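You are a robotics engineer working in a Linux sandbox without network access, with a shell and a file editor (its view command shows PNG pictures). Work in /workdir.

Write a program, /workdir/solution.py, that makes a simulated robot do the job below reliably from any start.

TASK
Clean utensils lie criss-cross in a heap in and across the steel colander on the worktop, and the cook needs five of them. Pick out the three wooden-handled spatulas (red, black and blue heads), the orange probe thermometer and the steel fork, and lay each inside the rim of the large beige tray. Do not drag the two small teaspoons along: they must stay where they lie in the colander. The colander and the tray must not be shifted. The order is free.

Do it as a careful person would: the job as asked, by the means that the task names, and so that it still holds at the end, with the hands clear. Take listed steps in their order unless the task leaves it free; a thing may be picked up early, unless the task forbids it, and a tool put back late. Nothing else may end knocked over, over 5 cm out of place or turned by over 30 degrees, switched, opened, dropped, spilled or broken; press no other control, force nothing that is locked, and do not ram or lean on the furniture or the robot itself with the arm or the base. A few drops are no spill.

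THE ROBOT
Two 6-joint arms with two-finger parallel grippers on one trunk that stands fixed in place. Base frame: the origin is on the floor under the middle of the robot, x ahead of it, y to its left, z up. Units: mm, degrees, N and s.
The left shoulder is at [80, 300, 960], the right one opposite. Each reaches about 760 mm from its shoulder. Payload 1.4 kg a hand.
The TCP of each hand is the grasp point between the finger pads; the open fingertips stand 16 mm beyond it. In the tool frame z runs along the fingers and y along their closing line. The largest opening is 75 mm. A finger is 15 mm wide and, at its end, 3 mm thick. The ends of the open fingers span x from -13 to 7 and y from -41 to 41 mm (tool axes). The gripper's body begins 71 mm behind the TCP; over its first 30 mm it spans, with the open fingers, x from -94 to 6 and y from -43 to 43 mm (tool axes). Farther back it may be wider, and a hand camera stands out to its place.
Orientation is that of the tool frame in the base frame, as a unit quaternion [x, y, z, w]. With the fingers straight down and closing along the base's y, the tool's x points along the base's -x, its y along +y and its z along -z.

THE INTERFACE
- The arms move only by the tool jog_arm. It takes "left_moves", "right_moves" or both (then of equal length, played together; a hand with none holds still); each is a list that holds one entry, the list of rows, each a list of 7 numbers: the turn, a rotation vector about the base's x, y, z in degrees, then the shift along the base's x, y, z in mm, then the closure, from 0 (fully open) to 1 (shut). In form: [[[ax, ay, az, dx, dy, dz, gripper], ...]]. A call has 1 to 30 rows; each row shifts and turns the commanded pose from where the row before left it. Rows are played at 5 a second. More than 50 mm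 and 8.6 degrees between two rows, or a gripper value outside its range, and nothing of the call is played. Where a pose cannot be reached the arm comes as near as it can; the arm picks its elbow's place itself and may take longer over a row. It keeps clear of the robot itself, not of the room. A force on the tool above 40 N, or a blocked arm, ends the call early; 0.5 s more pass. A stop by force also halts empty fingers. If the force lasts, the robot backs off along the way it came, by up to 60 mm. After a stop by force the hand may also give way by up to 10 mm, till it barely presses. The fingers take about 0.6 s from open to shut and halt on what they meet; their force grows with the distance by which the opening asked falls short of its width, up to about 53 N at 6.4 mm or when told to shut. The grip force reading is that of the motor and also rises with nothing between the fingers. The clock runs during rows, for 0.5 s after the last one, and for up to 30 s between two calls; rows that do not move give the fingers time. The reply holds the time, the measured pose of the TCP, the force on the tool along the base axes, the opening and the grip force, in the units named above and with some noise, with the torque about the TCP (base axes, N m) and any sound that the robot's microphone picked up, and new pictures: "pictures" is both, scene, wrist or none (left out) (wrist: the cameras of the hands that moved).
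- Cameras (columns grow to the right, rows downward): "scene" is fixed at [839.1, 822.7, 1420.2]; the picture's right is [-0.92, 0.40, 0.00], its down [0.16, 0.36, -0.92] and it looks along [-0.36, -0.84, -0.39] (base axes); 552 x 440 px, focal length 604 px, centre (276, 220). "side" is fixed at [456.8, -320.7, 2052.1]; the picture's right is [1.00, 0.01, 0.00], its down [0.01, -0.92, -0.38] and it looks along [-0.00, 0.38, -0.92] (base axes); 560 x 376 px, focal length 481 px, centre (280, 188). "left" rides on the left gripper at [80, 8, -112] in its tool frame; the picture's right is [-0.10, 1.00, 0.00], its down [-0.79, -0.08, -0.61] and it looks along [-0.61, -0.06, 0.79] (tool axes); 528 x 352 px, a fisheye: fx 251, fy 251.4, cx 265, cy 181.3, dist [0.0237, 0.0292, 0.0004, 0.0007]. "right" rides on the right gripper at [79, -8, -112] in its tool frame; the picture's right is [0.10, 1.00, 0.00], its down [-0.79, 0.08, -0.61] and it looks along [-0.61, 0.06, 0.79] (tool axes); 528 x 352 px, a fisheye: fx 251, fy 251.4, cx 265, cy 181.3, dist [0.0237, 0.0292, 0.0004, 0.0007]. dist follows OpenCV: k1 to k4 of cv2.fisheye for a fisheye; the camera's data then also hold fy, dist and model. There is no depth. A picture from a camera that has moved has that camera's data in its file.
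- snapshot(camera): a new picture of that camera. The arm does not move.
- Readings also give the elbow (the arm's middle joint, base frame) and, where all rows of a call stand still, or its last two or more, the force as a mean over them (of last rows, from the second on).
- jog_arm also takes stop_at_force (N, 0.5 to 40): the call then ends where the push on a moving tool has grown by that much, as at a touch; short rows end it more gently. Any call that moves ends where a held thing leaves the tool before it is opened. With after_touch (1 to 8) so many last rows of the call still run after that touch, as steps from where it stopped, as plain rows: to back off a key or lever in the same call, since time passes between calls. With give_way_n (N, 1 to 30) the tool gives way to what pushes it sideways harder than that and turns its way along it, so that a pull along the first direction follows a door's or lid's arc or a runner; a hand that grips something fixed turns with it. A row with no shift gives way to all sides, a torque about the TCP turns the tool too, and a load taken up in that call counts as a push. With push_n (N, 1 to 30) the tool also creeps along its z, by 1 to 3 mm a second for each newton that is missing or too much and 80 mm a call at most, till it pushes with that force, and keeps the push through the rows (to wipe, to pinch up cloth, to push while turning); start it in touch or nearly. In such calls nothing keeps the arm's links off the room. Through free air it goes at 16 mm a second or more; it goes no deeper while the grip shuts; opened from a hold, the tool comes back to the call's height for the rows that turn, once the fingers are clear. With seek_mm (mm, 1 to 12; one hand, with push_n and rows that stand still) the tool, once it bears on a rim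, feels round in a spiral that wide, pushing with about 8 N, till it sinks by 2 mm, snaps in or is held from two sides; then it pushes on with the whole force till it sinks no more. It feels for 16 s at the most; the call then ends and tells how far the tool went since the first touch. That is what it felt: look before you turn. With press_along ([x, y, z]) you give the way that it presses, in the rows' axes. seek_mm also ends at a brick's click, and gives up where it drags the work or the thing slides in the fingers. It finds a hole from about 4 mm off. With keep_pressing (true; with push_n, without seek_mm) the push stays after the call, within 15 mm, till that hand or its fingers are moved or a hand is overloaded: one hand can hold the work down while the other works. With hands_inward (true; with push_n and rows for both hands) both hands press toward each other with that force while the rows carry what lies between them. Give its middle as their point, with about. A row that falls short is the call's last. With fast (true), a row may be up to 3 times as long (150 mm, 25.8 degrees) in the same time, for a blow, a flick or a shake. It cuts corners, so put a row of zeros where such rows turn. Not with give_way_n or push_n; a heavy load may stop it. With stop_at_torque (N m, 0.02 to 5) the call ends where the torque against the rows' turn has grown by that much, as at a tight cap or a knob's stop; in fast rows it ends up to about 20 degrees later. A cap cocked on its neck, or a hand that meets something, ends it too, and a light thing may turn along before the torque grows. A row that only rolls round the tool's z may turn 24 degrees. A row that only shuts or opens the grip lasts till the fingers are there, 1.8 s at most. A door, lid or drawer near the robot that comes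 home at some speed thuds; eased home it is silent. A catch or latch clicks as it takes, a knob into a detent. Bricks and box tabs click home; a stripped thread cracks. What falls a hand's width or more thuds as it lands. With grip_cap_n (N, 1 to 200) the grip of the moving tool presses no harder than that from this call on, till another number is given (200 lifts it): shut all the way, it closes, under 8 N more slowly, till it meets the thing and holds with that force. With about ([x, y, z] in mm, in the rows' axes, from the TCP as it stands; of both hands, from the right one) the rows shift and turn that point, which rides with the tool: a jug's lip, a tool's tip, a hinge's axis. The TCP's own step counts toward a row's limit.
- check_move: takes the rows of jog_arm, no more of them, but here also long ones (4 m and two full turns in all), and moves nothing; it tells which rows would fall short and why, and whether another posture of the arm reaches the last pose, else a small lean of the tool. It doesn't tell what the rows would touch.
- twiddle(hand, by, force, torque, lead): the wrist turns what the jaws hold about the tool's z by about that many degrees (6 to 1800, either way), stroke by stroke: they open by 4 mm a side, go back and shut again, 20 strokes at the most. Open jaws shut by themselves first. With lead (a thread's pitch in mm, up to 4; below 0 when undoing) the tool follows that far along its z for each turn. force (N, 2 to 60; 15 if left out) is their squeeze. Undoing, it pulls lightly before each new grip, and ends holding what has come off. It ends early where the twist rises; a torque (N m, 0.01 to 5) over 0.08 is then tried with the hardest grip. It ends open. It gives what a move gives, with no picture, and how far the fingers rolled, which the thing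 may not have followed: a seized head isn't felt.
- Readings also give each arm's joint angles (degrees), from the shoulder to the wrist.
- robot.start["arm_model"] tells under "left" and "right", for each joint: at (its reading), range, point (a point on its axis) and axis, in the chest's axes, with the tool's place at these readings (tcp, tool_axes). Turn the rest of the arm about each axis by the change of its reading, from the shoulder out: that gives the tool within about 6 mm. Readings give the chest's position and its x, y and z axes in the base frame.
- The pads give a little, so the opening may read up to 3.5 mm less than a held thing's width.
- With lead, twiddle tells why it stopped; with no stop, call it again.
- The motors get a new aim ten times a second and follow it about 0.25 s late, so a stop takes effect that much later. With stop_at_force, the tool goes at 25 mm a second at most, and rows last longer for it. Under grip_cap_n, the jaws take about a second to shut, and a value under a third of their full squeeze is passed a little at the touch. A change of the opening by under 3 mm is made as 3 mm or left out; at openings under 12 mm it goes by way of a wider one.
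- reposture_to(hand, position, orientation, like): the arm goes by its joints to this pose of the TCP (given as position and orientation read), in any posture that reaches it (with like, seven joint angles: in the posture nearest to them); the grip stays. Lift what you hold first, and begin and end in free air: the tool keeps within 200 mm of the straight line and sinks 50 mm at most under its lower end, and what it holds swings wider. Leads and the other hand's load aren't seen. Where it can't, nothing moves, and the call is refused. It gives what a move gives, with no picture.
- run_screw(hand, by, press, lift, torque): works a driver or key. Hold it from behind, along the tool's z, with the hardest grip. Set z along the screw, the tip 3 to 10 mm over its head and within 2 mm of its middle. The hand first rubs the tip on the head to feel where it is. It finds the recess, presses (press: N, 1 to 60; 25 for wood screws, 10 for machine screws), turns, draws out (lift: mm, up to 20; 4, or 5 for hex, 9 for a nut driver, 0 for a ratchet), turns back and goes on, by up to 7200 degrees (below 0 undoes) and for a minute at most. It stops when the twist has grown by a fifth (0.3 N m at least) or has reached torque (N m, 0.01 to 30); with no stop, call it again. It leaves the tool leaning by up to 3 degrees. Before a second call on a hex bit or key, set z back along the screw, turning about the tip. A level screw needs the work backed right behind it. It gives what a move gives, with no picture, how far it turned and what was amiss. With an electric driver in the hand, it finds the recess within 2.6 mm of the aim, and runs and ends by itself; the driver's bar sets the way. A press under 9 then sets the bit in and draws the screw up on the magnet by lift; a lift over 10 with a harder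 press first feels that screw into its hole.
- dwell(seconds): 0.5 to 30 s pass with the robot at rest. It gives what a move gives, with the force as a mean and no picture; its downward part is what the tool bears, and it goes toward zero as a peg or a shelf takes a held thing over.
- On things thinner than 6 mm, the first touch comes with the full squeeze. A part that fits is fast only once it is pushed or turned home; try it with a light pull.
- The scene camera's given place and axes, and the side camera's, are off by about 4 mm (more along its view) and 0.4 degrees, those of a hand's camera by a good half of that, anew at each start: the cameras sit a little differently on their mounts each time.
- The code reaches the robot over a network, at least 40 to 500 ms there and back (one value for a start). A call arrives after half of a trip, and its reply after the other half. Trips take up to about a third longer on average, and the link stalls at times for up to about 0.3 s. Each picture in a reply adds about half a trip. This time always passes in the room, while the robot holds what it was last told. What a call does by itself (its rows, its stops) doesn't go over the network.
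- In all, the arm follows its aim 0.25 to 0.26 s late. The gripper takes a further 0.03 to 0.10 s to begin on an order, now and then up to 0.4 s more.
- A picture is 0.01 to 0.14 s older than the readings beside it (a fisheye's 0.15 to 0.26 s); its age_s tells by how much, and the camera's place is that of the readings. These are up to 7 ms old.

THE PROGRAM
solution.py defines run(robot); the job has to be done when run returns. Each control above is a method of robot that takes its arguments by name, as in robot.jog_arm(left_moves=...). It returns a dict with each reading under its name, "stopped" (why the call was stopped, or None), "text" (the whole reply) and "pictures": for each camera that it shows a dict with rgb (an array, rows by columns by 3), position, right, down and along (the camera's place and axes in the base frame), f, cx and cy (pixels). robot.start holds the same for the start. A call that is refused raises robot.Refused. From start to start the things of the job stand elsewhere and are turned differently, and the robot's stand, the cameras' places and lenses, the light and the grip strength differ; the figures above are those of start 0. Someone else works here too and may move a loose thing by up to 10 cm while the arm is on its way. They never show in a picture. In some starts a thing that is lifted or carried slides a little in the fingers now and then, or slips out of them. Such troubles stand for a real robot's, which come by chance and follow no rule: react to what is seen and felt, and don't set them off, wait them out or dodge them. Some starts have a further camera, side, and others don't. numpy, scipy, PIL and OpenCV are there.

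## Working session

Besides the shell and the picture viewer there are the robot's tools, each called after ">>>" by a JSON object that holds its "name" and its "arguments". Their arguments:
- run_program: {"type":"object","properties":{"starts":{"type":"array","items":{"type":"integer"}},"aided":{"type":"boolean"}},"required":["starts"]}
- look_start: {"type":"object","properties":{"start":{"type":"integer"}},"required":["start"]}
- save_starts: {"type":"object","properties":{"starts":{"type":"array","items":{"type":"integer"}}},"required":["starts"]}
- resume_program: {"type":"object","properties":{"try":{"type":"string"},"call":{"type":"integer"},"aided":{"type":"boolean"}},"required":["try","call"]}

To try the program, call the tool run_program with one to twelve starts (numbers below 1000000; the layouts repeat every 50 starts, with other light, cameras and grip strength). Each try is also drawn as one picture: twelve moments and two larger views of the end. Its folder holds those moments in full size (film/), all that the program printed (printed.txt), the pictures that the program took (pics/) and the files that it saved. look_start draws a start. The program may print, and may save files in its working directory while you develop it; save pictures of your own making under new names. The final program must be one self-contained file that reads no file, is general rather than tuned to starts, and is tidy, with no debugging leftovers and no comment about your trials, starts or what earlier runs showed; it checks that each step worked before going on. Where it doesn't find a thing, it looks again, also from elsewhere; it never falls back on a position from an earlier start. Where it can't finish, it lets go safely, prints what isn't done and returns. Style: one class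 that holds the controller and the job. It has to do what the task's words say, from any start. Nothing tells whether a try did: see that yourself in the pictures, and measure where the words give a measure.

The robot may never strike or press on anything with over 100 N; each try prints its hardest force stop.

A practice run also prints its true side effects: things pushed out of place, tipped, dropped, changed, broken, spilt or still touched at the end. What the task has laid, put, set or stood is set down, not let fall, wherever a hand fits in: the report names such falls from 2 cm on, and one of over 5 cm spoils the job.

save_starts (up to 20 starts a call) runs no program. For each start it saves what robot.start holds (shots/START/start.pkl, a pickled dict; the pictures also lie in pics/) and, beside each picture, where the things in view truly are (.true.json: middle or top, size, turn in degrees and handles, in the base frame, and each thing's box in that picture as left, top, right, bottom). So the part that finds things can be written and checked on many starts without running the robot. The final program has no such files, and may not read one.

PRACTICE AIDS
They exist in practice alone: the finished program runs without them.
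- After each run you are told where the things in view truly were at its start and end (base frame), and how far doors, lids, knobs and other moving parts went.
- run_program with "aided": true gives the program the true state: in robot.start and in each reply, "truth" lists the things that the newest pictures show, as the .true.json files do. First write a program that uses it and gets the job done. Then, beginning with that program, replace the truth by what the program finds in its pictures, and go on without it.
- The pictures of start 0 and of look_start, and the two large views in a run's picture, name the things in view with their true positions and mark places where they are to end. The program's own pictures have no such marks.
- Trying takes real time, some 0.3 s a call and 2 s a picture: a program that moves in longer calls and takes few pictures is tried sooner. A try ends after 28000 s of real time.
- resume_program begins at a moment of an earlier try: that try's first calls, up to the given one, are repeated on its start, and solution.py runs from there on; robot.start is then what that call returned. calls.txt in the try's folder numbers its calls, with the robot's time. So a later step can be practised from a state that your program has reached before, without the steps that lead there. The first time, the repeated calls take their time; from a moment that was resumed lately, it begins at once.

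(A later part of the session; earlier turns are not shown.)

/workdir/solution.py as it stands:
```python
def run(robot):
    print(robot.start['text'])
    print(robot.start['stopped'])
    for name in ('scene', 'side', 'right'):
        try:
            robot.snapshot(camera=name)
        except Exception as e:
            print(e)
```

```bash
cd /workdir; cp dev/solution_final_028.py solution.py; md5sum solution.py
```

```text
ef6fb2c89d87c667e1267d1d9bbe04be  solution.py
```

>>> {"name": "run_program", "arguments": {"starts": [450,452,455,458,461,464,472,483]}}

```text
start 450: the program ran to its end; ended at 587 s after 341 calls; force stops 0; side effects: none; picture: runs/033_start450/film.png
truly, at the start (base frame, mm): silicone spatula middle [641.0, 259.0, 1085.0], turned 40.0 degrees; serving tray middle [455.0, -88.0, 924.0], turned 0.0 degrees; turner middle [646.0, 257.0, 1072.0], turned 130.0 degrees; dough scraper middle [642.0, 255.0, 1063.0], turned 80.0 degrees; probe thermometer middle [645.0, 261.0, 1048.0], turned 40.0 degrees; fork middle [623.0, 273.0, 996.0], turned 142.0 degrees; washing machine program dial middle [381.0, 252.0, 776.0], turned to -0.0 degrees (shut 0.0, open 315.0); thermometer button middle [573.0, 201.0, 1059.0], slid to -0.0 (shut 0.0, open 4.0); dishwasher program dial middle [323.0, -325.0, 777.0], turned to 0.0 degrees (shut 0.0, open 240.0); dishwasher start button middle [332.0, -604.0, 771.0], slid to -0.0 (shut 0.0, open 2.0); washing machine soap drawer middle [472.0, 430.0, 770.0], slid to 0.0 (shut 0.0, open 200.0); dishwasher power button middle [332.0, -266.0, 771.0], slid to -0.0 (shut 0.0, open 2.0); colander middle [643.0, 260.0, 988.0], turned 0.0 degrees; teaspoon middle [645.0, 261.0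, 953.0], turned 20.0 degrees; granite board middle [683.0, 328.0, 918.0], turned 0.0 degrees; coffee capsule middle [624.0, -396.0, 929.0], turned 0.0 degrees
truly, at the end (base frame, mm): silicone spatula middle [454.0, -163.0, 919.0], turned 0.0 degrees; serving tray middle [455.0, -88.0, 924.0], turned 0.0 degrees; turner middle [453.0, -12.0, 919.0], turned -180.0 degrees; dough scraper middle [454.0, -86.0, 919.0], turned 0.0 degrees; probe thermometer middle [425.0, -131.0, 923.0], turned 0.0 degrees; fork middle [510.0, -47.0, 916.0], turned -171.0 degrees
truly, parts that move: washing machine program dial turns from 0 (shut) to 315 (open) degrees: -0 at the start, -0 to -0 on the way, -0 at the end; thermometer button slides from 0 (shut) to 4 (open) mm: -0 at the start, -0 to -0 on the way, -0 at the end; dishwasher program dial turns from 0 (shut) to 240 (open) degrees: 0 at the start, 0 to 0 on the way, 0 at the end; dishwasher start button slides from 0 (shut) to 2 (open) mm: -0 at the start, -0 to -0 on the way, -0 at the end; washing machine soap drawer slides from 0 (shut) to 200 (open) mm: 0 at the start, 0 to 0 on the way, 0 at the end; dishwasher power button slides from 0 (shut) to 2 (open) mm: -0 at the start, -0 to -0 on the way, -0 at the end; kitchen spray trigger turns from 0 (shut) to 22 (open) degrees: -0 at the start, -0 to -0 on the way, -0 at the end; washing machine start button slides from 0 (shut) to 2 (open) mm: -0 at the start, -0 to -0 on the way, -0 at the end
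All five utensils lie on the tray.

start 452: the program ran to its end; ended at 545 s after 315 calls; force stops 0; side effects: none; picture: runs/033_start452/film.png
truly, at the start (base frame, mm): silicone spatula middle [568.0, 91.0, 1085.0], turned 40.0 degrees; serving tray middle [505.0, -188.0, 924.0], turned 0.0 degrees; turner middle [573.0, 88.0, 1072.0], turned 130.0 degrees; dough scraper middle [569.0, 86.0, 1063.0], turned 80.0 degrees; probe thermometer middle [572.0, 92.0, 1048.0], turned 40.0 degrees; fork middle [550.0, 104.0, 996.0], turned 142.0 degrees; dishwasher program dial middle [373.0, -425.0, 777.0], turned to 0.0 degrees (shut 0.0, open 240.0); dishwasher power button middle [382.0, -366.0, 771.0], slid to -0.0 (shut 0.0, open 2.0); washing machine program dial middle [431.0, 152.0, 776.0], turned to -0.0 degrees (shut 0.0, open 315.0); thermometer button middle [500.0, 32.0, 1059.0], slid to -0.0 (shut 0.0, open 4.0); washing machine soap drawer middle [522.0, 330.0, 770.0], slid to 0.0 (shut 0.0, open 200.0); colander middle [570.0, 91.0, 988.0], turned 0.0 degrees; granite board middle [610.0, 159.0, 918.0], turned 0.0 degrees; teaspoon middle [572.0, 92.0, 953.0], turned 20.0 degrees; dishwasher start button middle [382.0, -704.0, 771.0], slid to -0.0 (shut 0.0, open 2.0); teaspoon middle [660.0, 91.0, 930.0], turned 110.0 degrees
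truly, at the end (base frame, mm): silicone spatula middle [506.0, -269.0, 919.0], turned 0.0 degrees; serving tray middle [505.0, -188.0, 924.0], turned 0.0 degrees; turner middle [504.0, -113.0, 919.0], turned 180.0 degrees; dough scraper middle [505.0, -190.0, 919.0], turned -1.0 degrees; probe thermometer middle [477.0, -231.0, 923.0], turned -1.0 degrees; fork middle [463.0, -164.0, 916.0], turned 178.0 degrees; thermometer button middle [383.0, -230.0, 935.0], slid to -0.0 (shut 0.0, open 4.0)
truly, parts that move: dishwasher program dial turns from 0 (shut) to 240 (open) degrees: 0 at the start, 0 to 0 on the way, 0 at the end; dishwasher power button slides from 0 (shut) to 2 (open) mm: -0 at the start, -0 to -0 on the way, -0 at the end; washing machine program dial turns from 0 (shut) to 315 (open) degrees: -0 at the start, -0 to -0 on the way, -0 at the end; thermometer button slides from 0 (shut) to 4 (open) mm: -0 at the start, -0 to -0 on the way, -0 at the end; washing machine soap drawer slides from 0 (shut) to 200 (open) mm: 0 at the start, 0 to 0 on the way, 0 at the end; dishwasher start button slides from 0 (shut) to 2 (open) mm: -0 at the start, -0 to -0 on the way, -0 at the end; washing machine power button slides from 0 (shut) to 2 (open) mm: -0 at the start, -0 to -0 on the way, -0 at the end; washing machine start button slides from 0 (shut) to 2 (open) mm: -0 at the start, -0 to -0 on the way, -0 at the end
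All five utensils lie on the tray.

start 455: the program ran to its end; ended at 624 s after 310 calls; force stops 0; side effects: none; picture: runs/033_start455/film.png
truly, at the start (base frame, mm): silicone spatula middle [580.0, 209.0, 1085.0], turned 40.0 degrees; serving tray middle [455.0, -138.0, 924.0], turned 0.0 degrees; turner middle [585.0, 207.0, 1072.0], turned 130.0 degrees; dough scraper middle [581.0, 205.0, 1063.0], turned 80.0 degrees; probe thermometer middle [584.0, 211.0, 1048.0], turned 40.0 degrees; fork middle [562.0, 223.0, 996.0], turned 142.0 degrees; thermometer button middle [512.0, 151.0, 1059.0], slid to -0.0 (shut 0.0, open 4.0); washing machine program dial middle [381.0, 202.0, 776.0], turned to -0.0 degrees (shut 0.0, open 315.0); dishwasher program dial middle [323.0, -375.0, 777.0], turned to 0.0 degrees (shut 0.0, open 240.0); colander middle [582.0, 210.0, 988.0], turned 0.0 degrees; teaspoon middle [584.0, 211.0, 953.0], turned 20.0 degrees; dishwasher power button middle [332.0, -316.0, 771.0], slid to -0.0 (shut 0.0, open 2.0); washing machine soap drawer middle [472.0, 380.0, 770.0], slid to 0.0 (shut 0.0, open 200.0); dishwasher start button middle [332.0, -654.0, 771.0], slid to -0.0 (shut 0.0, open 2.0); granite board middle [622.0, 278.0, 918.0], turned 0.0 degrees; teaspoon middle [672.0, 210.0, 930.0], turned 110.0 degrees
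truly, at the end (base frame, mm): silicone spatula middle [453.0, -136.0, 919.0], turned 3.0 degrees; serving tray middle [455.0, -139.0, 924.0], turned 0.0 degrees; turner middle [454.0, -66.0, 919.0], turned -180.0 degrees; dough scraper middle [457.0, -218.0, 919.0], turned 0.0 degrees; probe thermometer middle [439.0, -183.0, 923.0], turned 0.0 degrees; fork middle [495.0, -38.0, 916.0], turned -180.0 degrees; thermometer button middle [345.0, -183.0, 935.0], slid to -0.0 (shut 0.0, open 4.0)
truly, parts that move: thermometer button slides from 0 (shut) to 4 (open) mm: -0 at the start, -0 to -0 on the way, -0 at the end; washing machine program dial turns from 0 (shut) to 315 (open) degrees: -0 at the start, -0 to -0 on the way, -0 at the end; dishwasher program dial turns from 0 (shut) to 240 (open) degrees: 0 at the start, 0 to 0 on the way, 0 at the end; dishwasher power button slides from 0 (shut) to 2 (open) mm: -0 at the start, -0 to -0 on the way, -0 at the end; washing machine soap drawer slides from 0 (shut) to 200 (open) mm: 0 at the start, 0 to 0 on the way, 0 at the end; dishwasher start button slides from 0 (shut) to 2 (open) mm: -0 at the start, -0 to -0 on the way, -0 at the end; kitchen spray trigger turns from 0 (shut) to 22 (open) degrees: -0 at the start, -0 to -0 on the way, -0 at the end; washing machine start button slides from 0 (shut) to 2 (open) mm: -0 at the start, -0 to -0 on the way, -0 at the end
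All five utensils lie on the tray.

start 458: the program ran to its end; ended at 658 s after 375 calls; force stops 0; side effects: none; picture: runs/033_start458/film.png
truly, at the start (base frame, mm): silicone spatula middle [600.0, 109.0, 1085.0], turned 40.0 degrees; serving tray middle [605.0, -238.0, 924.0], turned 0.0 degrees; turner middle [605.0, 107.0, 1072.0], turned 130.0 degrees; dough scraper middle [601.0, 105.0, 1063.0], turned 80.0 degrees; probe thermometer middle [604.0, 111.0, 1048.0], turned 40.0 degrees; fork middle [582.0, 123.0, 996.0], turned 142.0 degrees; washing machine soap drawer middle [622.0, 280.0, 770.0], slid to 0.0 (shut 0.0, open 200.0); dishwasher program dial middle [473.0, -475.0, 777.0], turned to 0.0 degrees (shut 0.0, open 240.0); washing machine program dial middle [531.0, 102.0, 776.0], turned to -0.0 degrees (shut 0.0, open 315.0); granite board middle [642.0, 178.0, 918.0], turned 0.0 degrees; colander middle [602.0, 110.0, 988.0], turned 0.0 degrees; teaspoon middle [604.0, 111.0, 953.0], turned 20.0 degrees; washing machine start button middle [539.0, -156.0, 760.0], slid to -0.0 (shut 0.0, open 2.0); thermometer button middle [532.0, 51.0, 1059.0], slid to -0.0 (shut 0.0, open 4.0); teaspoon middle [692.0, 110.0, 930.0], turned 110.0 degrees; washing machine power button middle [539.0, -51.0, 760.0], slid to -0.0 (shut 0.0, open 2.0)
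truly, at the end (base frame, mm): silicone spatula middle [606.0, -319.0, 919.0], turned 0.0 degrees; serving tray middle [605.0, -239.0, 924.0], turned 0.0 degrees; turner middle [603.0, -236.0, 919.0], turned 0.0 degrees; dough scraper middle [606.0, -164.0, 919.0], turned 0.0 degrees; probe thermometer middle [579.0, -279.0, 923.0], turned 0.0 degrees; fork middle [563.0, -195.0, 916.0], turned 0.0 degrees; thermometer button middle [485.0, -278.0, 935.0], slid to -0.0 (shut 0.0, open 4.0)
truly, parts that move: washing machine soap drawer slides from 0 (shut) to 200 (open) mm: 0 at the start, 0 to 0 on the way, 0 at the end; dishwasher program dial turns from 0 (shut) to 240 (open) degrees: 0 at the start, 0 to 0 on the way, 0 at the end; washing machine program dial turns from 0 (shut) to 315 (open) degrees: -0 at the start, -0 to -0 on the way, -0 at the end; washing machine start button slides from 0 (shut) to 2 (open) mm: -0 at the start, -0 to -0 on the way, -0 at the end; thermometer button slides from 0 (shut) to 4 (open) mm: -0 at the start, -0 to -0 on the way, -0 at the end; washing machine power button slides from 0 (shut) to 2 (open) mm: -0 at the start, -0 to -0 on the way, -0 at the end; dishwasher power button slides from 0 (shut) to 2 (open) mm: -0 at the start, -0 to -0 on the way, -0 at the end
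All five utensils lie on the tray.

start 461: the program ran to its end; ended at 668 s after 367 calls; force stops 0; side effects: none; picture: runs/033_start461/film.png
truly, at the start (base frame, mm): silicone spatula middle [667.0, 210.0, 1085.0], turned 40.0 degrees; serving tray middle [505.0, -138.0, 924.0], turned 0.0 degrees; turner middle [671.0, 207.0, 1072.0], turned 130.0 degrees; dough scraper middle [667.0, 205.0, 1063.0], turned 80.0 degrees; probe thermometer middle [670.0, 211.0, 1048.0], turned 40.0 degrees; fork middle [648.0, 223.0, 996.0], turned 142.0 degrees; dishwasher program dial middle [373.0, -375.0, 777.0], turned to 0.0 degrees (shut 0.0, open 240.0); dishwasher power button middle [382.0, -316.0, 771.0], slid to -0.0 (shut 0.0, open 2.0); washing machine program dial middle [431.0, 202.0, 776.0], turned to -0.0 degrees (shut 0.0, open 315.0); washing machine soap drawer middle [522.0, 380.0, 770.0], slid to 0.0 (shut 0.0, open 200.0); washing machine power button middle [439.0, 49.0, 760.0], slid to -0.0 (shut 0.0, open 2.0); dishwasher start button middle [382.0, -654.0, 771.0], slid to -0.0 (shut 0.0, open 2.0); thermometer button middle [598.0, 151.0, 1059.0], slid to -0.0 (shut 0.0, open 4.0); washing machine start button middle [439.0, -56.0, 760.0], slid to -0.0 (shut 0.0, open 2.0); colander middle [668.0, 210.0, 988.0], turned 0.0 degrees; coffee capsule middle [674.0, -354.0, 929.0], turned 0.0 degrees
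truly, at the end (base frame, mm): silicone spatula middle [508.0, -220.0, 919.0], turned 0.0 degrees; serving tray middle [505.0, -138.0, 924.0], turned 0.0 degrees; turner middle [507.0, -60.0, 919.0], turned 180.0 degrees; dough scraper middle [503.0, -139.0, 919.0], turned 0.0 degrees; probe thermometer middle [475.0, -185.0, 923.0], turned -1.0 degrees; fork middle [464.0, -107.0, 916.0], turned 0.0 degrees; thermometer button middle [381.0, -183.0, 935.0], slid to -0.0 (shut 0.0, open 4.0)
truly, parts that move: dishwasher program dial turns from 0 (shut) to 240 (open) degrees: 0 at the start, 0 to 0 on the way, 0 at the end; dishwasher power button slides from 0 (shut) to 2 (open) mm: -0 at the start, -0 to -0 on the way, -0 at the end; washing machine program dial turns from 0 (shut) to 315 (open) degrees: -0 at the start, -0 to -0 on the way, -0 at the end; washing machine soap drawer slides from 0 (shut) to 200 (open) mm: 0 at the start, 0 to 0 on the way, 0 at the end; washing machine power button slides from 0 (shut) to 2 (open) mm: -0 at the start, -0 to -0 on the way, -0 at the end; dishwasher start button slides from 0 (shut) to 2 (open) mm: -0 at the start, -0 to -0 on the way, -0 at the end; thermometer button slides from 0 (shut) to 4 (open) mm: -0 at the start, -0 to -0 on the way, -0 at the end; washing machine start button slides from 0 (shut) to 2 (open) mm: -0 at the start, -0 to -0 on the way, -0 at the end
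All five utensils lie on the tray.

start 464: the program ran to its end; ended at 628 s after 372 calls; force stops 0; side effects: none; picture: runs/033_start464/film.png
truly, at the start (base frame, mm): silicone spatula middle [615.0, 159.0, 1085.0], turned 40.0 degrees; serving tray middle [655.0, -188.0, 924.0], turned 0.0 degrees; turner middle [620.0, 157.0, 1072.0], turned 130.0 degrees; dough scraper middle [616.0, 155.0, 1063.0], turned 80.0 degrees; probe thermometer middle [619.0, 161.0, 1048.0], turned 40.0 degrees; fork middle [597.0, 173.0, 996.0], turned 142.0 degrees; dishwasher power button middle [532.0, -366.0, 771.0], slid to -0.0 (shut 0.0, open 2.0); dishwasher program dial middle [523.0, -425.0, 777.0], turned to 0.0 degrees (shut 0.0, open 240.0); washing machine program dial middle [581.0, 152.0, 776.0], turned to -0.0 degrees (shut 0.0, open 315.0); colander middle [617.0, 160.0, 988.0], turned 0.0 degrees; thermometer button middle [547.0, 101.0, 1059.0], slid to -0.0 (shut 0.0, open 4.0); teaspoon middle [619.0, 161.0, 953.0], turned 20.0 degrees; granite board middle [657.0, 228.0, 918.0], turned 0.0 degrees; washing machine start button middle [589.0, -106.0, 760.0], slid to -0.0 (shut 0.0, open 2.0); washing machine soap drawer middle [672.0, 330.0, 770.0], slid to 0.0 (shut 0.0, open 200.0); teaspoon middle [707.0, 160.0, 930.0], turned 110.0 degrees
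truly, at the end (base frame, mm): silicone spatula middle [658.0, -269.0, 919.0], turned 1.0 degrees; serving tray middle [655.0, -188.0, 924.0], turned 0.0 degrees; turner middle [654.0, -185.0, 919.0], turned 0.0 degrees; dough scraper middle [655.0, -106.0, 919.0], turned 1.0 degrees; probe thermometer middle [669.0, -145.0, 923.0], turned 0.0 degrees; fork middle [614.0, -230.0, 916.0], turned 0.0 degrees
truly, parts that move: dishwasher power button slides from 0 (shut) to 2 (open) mm: -0 at the start, -0 to -0 on the way, -0 at the end; dishwasher program dial turns from 0 (shut) to 240 (open) degrees: 0 at the start, 0 to 0 on the way, 0 at the end; washing machine program dial turns from 0 (shut) to 315 (open) degrees: -0 at the start, -0 to -0 on the way, -0 at the end; thermometer button slides from 0 (shut) to 4 (open) mm: -0 at the start, -0 to -0 on the way, -0 at the end; washing machine start button slides from 0 (shut) to 2 (open) mm: -0 at the start, -0 to -0 on the way, -0 at the end; washing machine soap drawer slides from 0 (shut) to 200 (open) mm: 0 at the start, 0 to 0 on the way, 0 at the end; washing machine power button slides from 0 (shut) to 2 (open) mm: -0 at the start, -0 to -0 on the way, -0 at the end
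All five utensils lie on the tray.

start 472: the program ran to its end; ended at 599 s after 319 calls; force stops 0; side effects: none; picture: runs/033_start472/film.png
truly, at the start (base frame, mm): silicone spatula middle [410.0, 209.0, 1085.0], turned 40.0 degrees; serving tray middle [455.0, -138.0, 924.0], turned 0.0 degrees; turner middle [415.0, 207.0, 1072.0], turned 130.0 degrees; dough scraper middle [411.0, 205.0, 1063.0], turned 80.0 degrees; probe thermometer middle [414.0, 211.0, 1048.0], turned 40.0 degrees; fork middle [392.0, 223.0, 996.0], turned 142.0 degrees; dishwasher program dial middle [323.0, -375.0, 777.0], turned to 0.0 degrees (shut 0.0, open 240.0); granite board middle [452.0, 278.0, 918.0], turned 0.0 degrees; colander middle [412.0, 210.0, 988.0], turned 0.0 degrees; teaspoon middle [414.0, 211.0, 953.0], turned 20.0 degrees; dishwasher power button middle [332.0, -316.0, 771.0], slid to -0.0 (shut 0.0, open 2.0); thermometer button middle [342.0, 151.0, 1059.0], slid to -0.0 (shut 0.0, open 4.0); dishwasher start button middle [332.0, -654.0, 771.0], slid to -0.0 (shut 0.0, open 2.0); washing machine soap drawer middle [472.0, 380.0, 770.0], slid to 0.0 (shut 0.0, open 200.0); teaspoon middle [502.0, 210.0, 930.0], turned 110.0 degrees; coffee capsule middle [624.0, -446.0, 929.0], turned 0.0 degrees
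truly, at the end (base frame, mm): silicone spatula middle [455.0, -217.0, 919.0], turned 0.0 degrees; serving tray middle [455.0, -138.0, 924.0], turned 0.0 degrees; turner middle [455.0, -62.0, 919.0], turned -180.0 degrees; dough scraper middle [454.0, -138.0, 919.0], turned 0.0 degrees; probe thermometer middle [427.0, -176.0, 923.0], turned 0.0 degrees; fork middle [413.0, -109.0, 916.0], turned 180.0 degrees; colander middle [412.0, 210.0, 988.0], turned 0.0 degrees; teaspoon middle [414.0, 211.0, 953.0], turned 20.0 degrees; granite board middle [452.0, 278.0, 918.0], turned 0.0 degrees; thermometer button middle [333.0, -176.0, 935.0], slid to -0.0 (shut 0.0, open 4.0); teaspoon middle [502.0, 210.0, 930.0], turned 110.0 degrees
truly, parts that move: dishwasher program dial turns from 0 (shut) to 240 (open) degrees: 0 at the start, 0 to 0 on the way, 0 at the end; dishwasher power button slides from 0 (shut) to 2 (open) mm: -0 at the start, -0 to -0 on the way, -0 at the end; thermometer button slides from 0 (shut) to 4 (open) mm: -0 at the start, -0 to -0 on the way, -0 at the end; dishwasher start button slides from 0 (shut) to 2 (open) mm: -0 at the start, -0 to -0 on the way, -0 at the end; washing machine soap drawer slides from 0 (shut) to 200 (open) mm: 0 at the start, 0 to 0 on the way, 0 at the end; washing machine start button slides from 0 (shut) to 2 (open) mm: -0 at the start, -0 to -0 on the way, -0 at the end; washing machine power button slides from 0 (shut) to 2 (open) mm: -0 at the start, -0 to -0 on the way, -0 at the end
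All five utensils lie on the tray.

start 483: the program ran to its end; ended at 804 s after 373 calls; force stops 0; side effects: none; picture: runs/033_start483/film.png
truly, at the start (base frame, mm): silicone spatula middle [602.0, 159.0, 1085.0], turned 40.0 degrees; serving tray middle [655.0, -188.0, 924.0], turned 0.0 degrees; turner middle [608.0, 157.0, 1072.0], turned 130.0 degrees; dough scraper middle [604.0, 155.0, 1063.0], turned 80.0 degrees; probe thermometer middle [607.0, 161.0, 1048.0], turned 40.0 degrees; fork middle [585.0, 173.0, 996.0], turned 142.0 degrees; dishwasher power button middle [532.0, -366.0, 771.0], slid to -0.0 (shut 0.0, open 2.0); dishwasher program dial middle [523.0, -425.0, 777.0], turned to 0.0 degrees (shut 0.0, open 240.0); washing machine program dial middle [581.0, 152.0, 776.0], turned to -0.0 degrees (shut 0.0, open 315.0); colander middle [605.0, 160.0, 988.0], turned 0.0 degrees; granite board middle [645.0, 228.0, 918.0], turned 0.0 degrees; teaspoon middle [607.0, 161.0, 953.0], turned 20.0 degrees; thermometer button middle [535.0, 101.0, 1059.0], slid to -0.0 (shut 0.0, open 4.0); washing machine start button middle [589.0, -106.0, 760.0], slid to -0.0 (shut 0.0, open 2.0); washing machine soap drawer middle [672.0, 330.0, 770.0], slid to 0.0 (shut 0.0, open 200.0); teaspoon middle [695.0, 160.0, 930.0], turned 110.0 degrees
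truly, at the end (base frame, mm): silicone spatula middle [656.0, -269.0, 919.0], turned 1.0 degrees; serving tray middle [656.0, -188.0, 924.0], turned 0.0 degrees; turner middle [656.0, -190.0, 919.0], turned 0.0 degrees; dough scraper middle [655.0, -111.0, 919.0], turned 0.0 degrees; probe thermometer middle [656.0, -156.0, 923.0], turned -1.0 degrees; fork middle [615.0, -226.0, 916.0], turned 0.0 degrees
truly, parts that move: dishwasher power button slides from 0 (shut) to 2 (open) mm: -0 at the start, -0 to -0 on the way, -0 at the end; dishwasher program dial turns from 0 (shut) to 240 (open) degrees: 0 at the start, 0 to 0 on the way, 0 at the end; washing machine program dial turns from 0 (shut) to 315 (open) degrees: -0 at the start, -0 to -0 on the way, -0 at the end; thermometer button slides from 0 (shut) to 4 (open) mm: -0 at the start, -0 to -0 on the way, -0 at the end; washing machine start button slides from 0 (shut) to 2 (open) mm: -0 at the start, -0 to -0 on the way, -0 at the end; washing machine soap drawer slides from 0 (shut) to 200 (open) mm: 0 at the start, 0 to 0 on the way, 0 at the end; washing machine power button slides from 0 (shut) to 2 (open) mm: -0 at the start, -0 to -0 on the way, -0 at the end
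All five utensils lie on the tray.
```

```bash
cd /workdir; md5sum solution.py runs/033_start450/solution.py; cat dev/ends.py; (cd dev && python ends.py 033) || python dev/ends.py 033; ls -la v.png dev/v.png 2>/dev/null
```

```text
ef6fb2c89d87c667e1267d1d9bbe04be  solution.py
ef6fb2c89d87c667e1267d1d9bbe04be  runs/033_start450/solution.py
import sys,glob,cv2,numpy as np
ims=[]
for d in sorted(glob.glob('/workdir/runs/%s_start*'%sys.argv[1])):
    f=sorted(glob.glob(d+'/pics/*_right.png')+glob.glob(d+'/pics/*_left.png'),key=lambda p:int(p.split('/')[-1].split('_')[0]))[-2]
    im=cv2.resize(cv2.imread(f),(528,352)); cv2.putText(im,d.split('start')[-1],(5,340),0,.8,(0,255,255),2); ims.append(im)
ims+=[ims[0]*0]*(-len(ims)%3)
cv2.imwrite('v.png',np.vstack([np.hstack(ims[i:i+3]) for i in range(0,len(ims),3)]))
-rw-r--r-- 1 agent agent 2183229 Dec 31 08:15 dev/v.png
-rw-r--r-- 1 agent agent 2598354 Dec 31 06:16 v.png
```

View /workdir/dev/v.png

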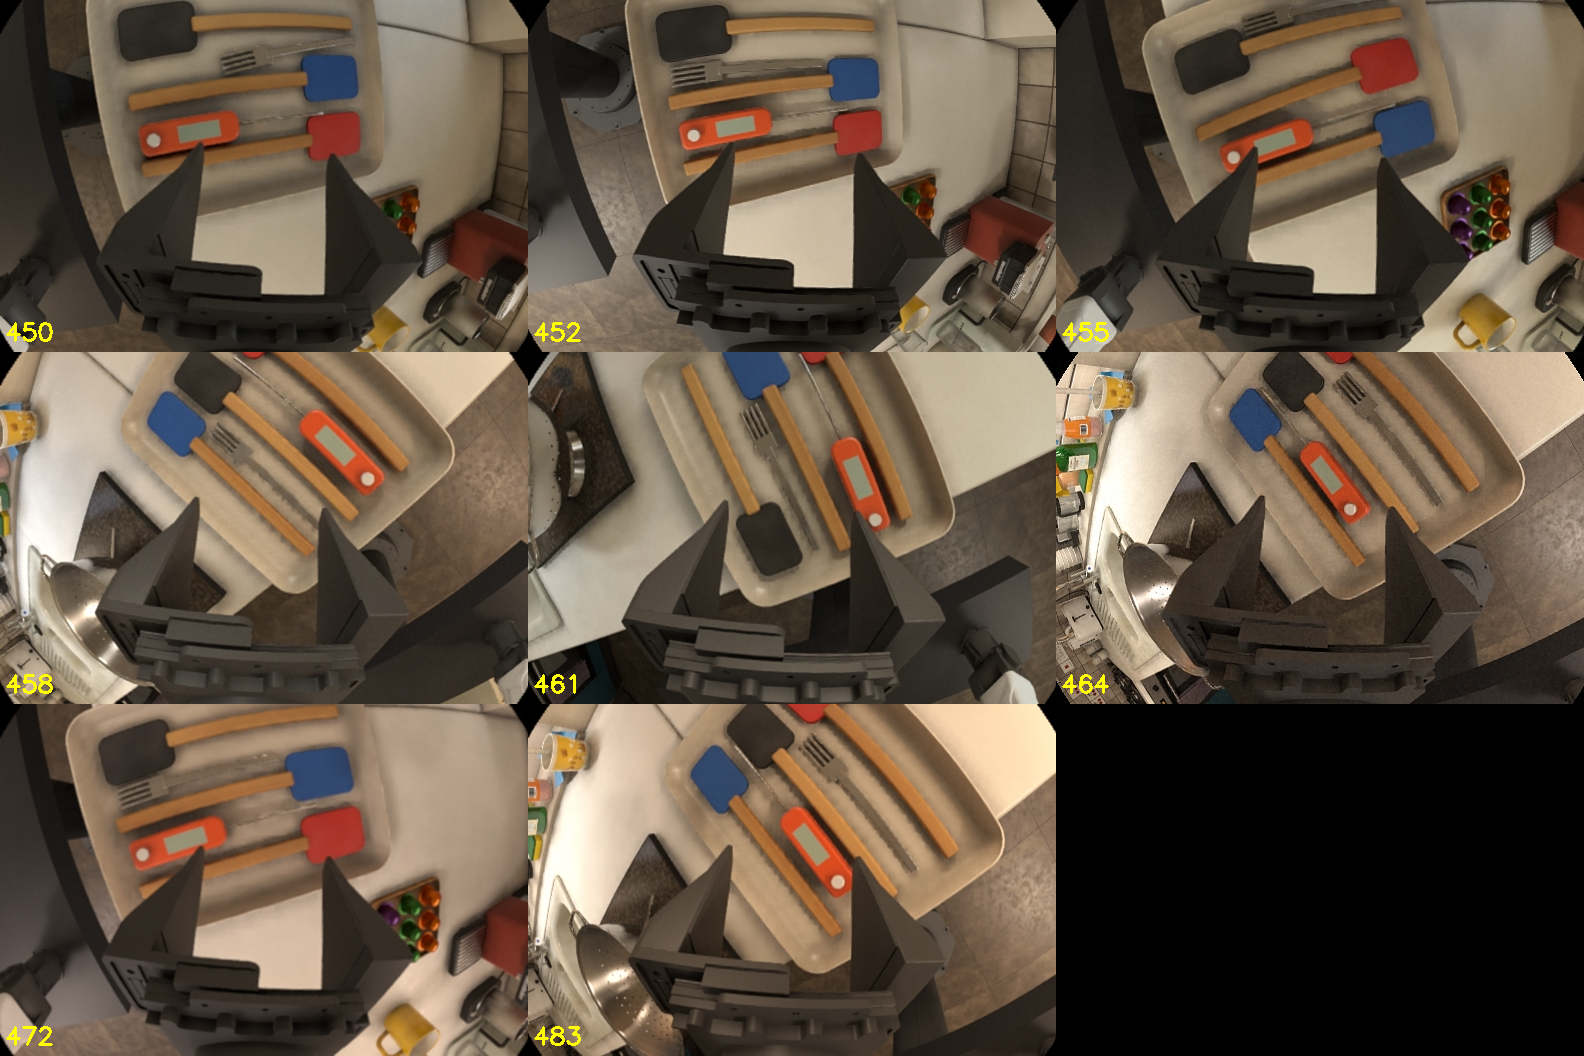

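```bash
cd /workdir; for d in runs/033_start*; do echo $d: $(cat $d/printed.txt); done; grep -nE "open\(|pickle|truth|imwrite|np\.load|np\.save" solution.py; grep -nE "^class |^def run" solution.py; python -c "import ast;ast.parse(open('solution.py').read());print('parses')"
```

```text
runs/033_start450: All five utensils lie on the tray.
runs/033_start452: All five utensils lie on the tray.
runs/033_start455: All five utensils lie on the tray.
runs/033_start458: All five utensils lie on the tray.
runs/033_start461: All five utensils lie on the tray.
runs/033_start464: All five utensils lie on the tray.
runs/033_start472: All five utensils lie on the tray.
runs/033_start483: All five utensils lie on the tray.
522:class UtensilJob:
1555:def run(robot):
parses
```

```bash
cd /workdir; python - <<'E'
import glob,cv2,numpy as np
d='runs/033_start455/pics/'
key=lambda p:int(p.split('/')[-1].split('_')[0])
side=sorted(glob.glob(d+'*_side.png'),key=key); scene=sorted(glob.glob(d+'*_scene.png'),key=key)
hand=sorted(glob.glob(d+'*_right.png')+glob.glob(d+'*_left.png'),key=key)
fs=[(side or scene)[-1],hand[-1],scene[0],scene[-1]]
print(fs)
ims=[cv2.resize(cv2.imread(f),(800,560),interpolation=cv2.INTER_CUBIC) for f in fs]
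cv2.imwrite('v.png',np.vstack([np.hstack(ims[:2]),np.hstack(ims[2:])]))
E
```

```text
['runs/033_start455/pics/337_side.png', 'runs/033_start455/pics/334_right.png', 'runs/033_start455/pics/000_scene.png', 'runs/033_start455/pics/336_scene.png']
```

View /workdir/v.png

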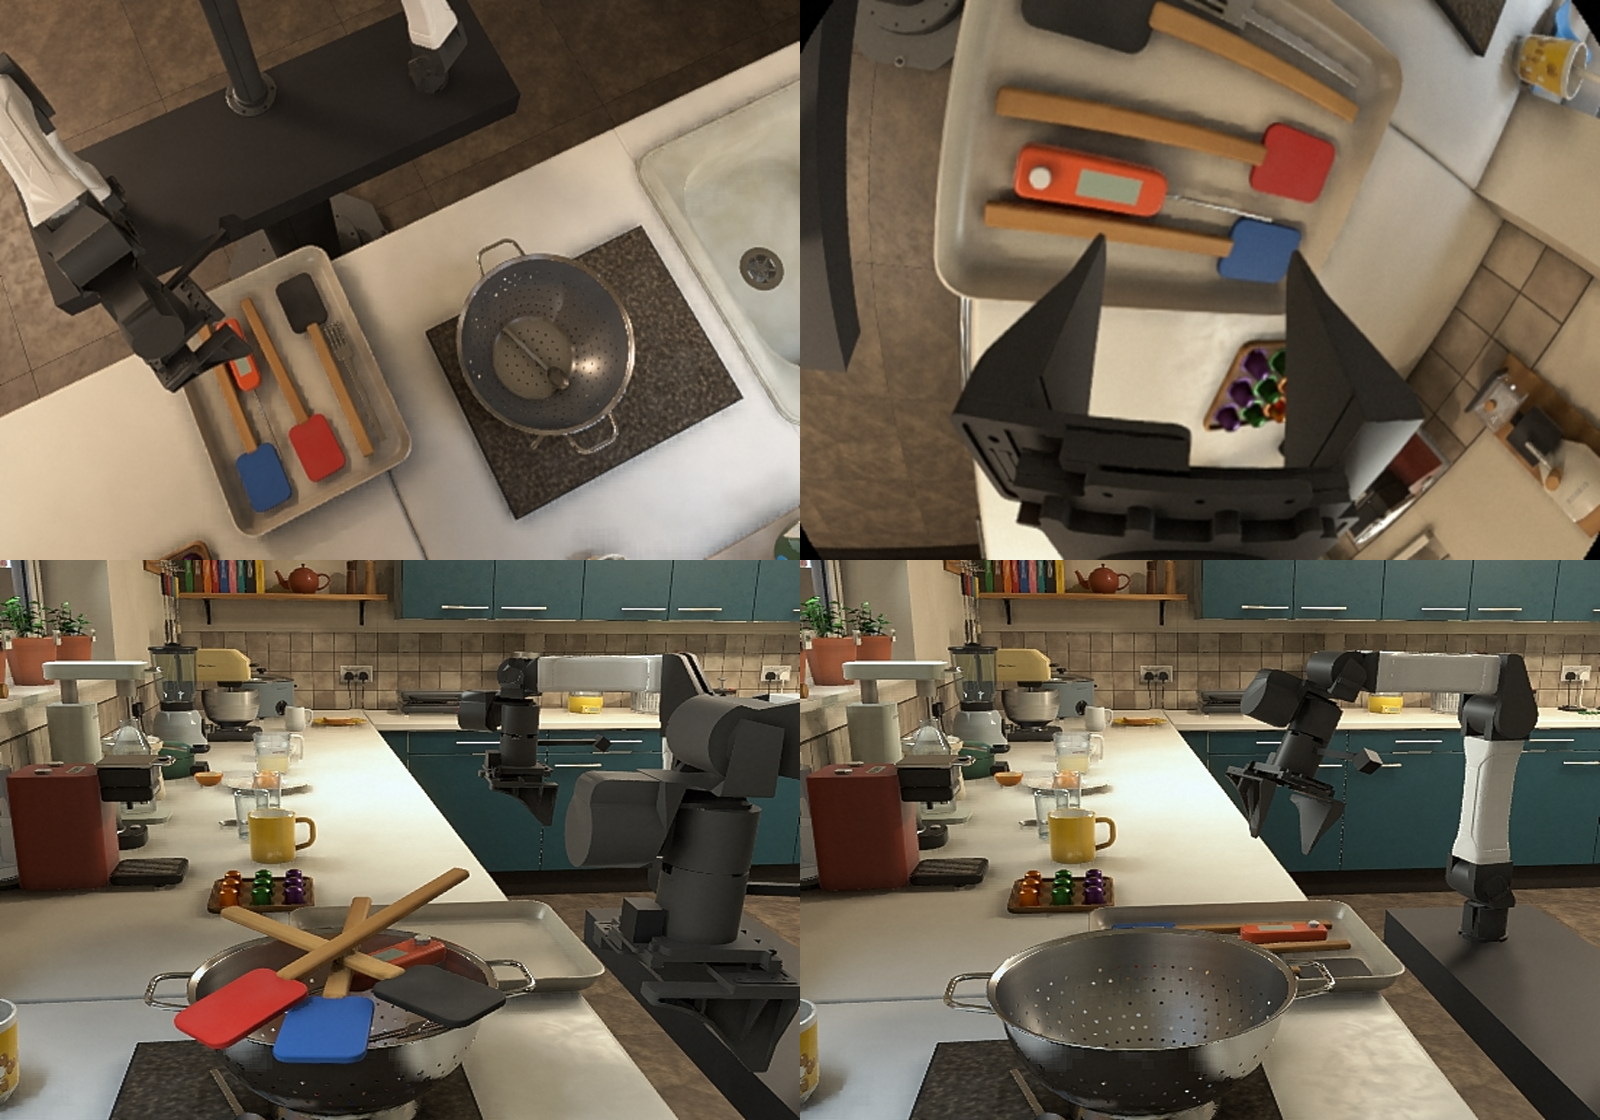

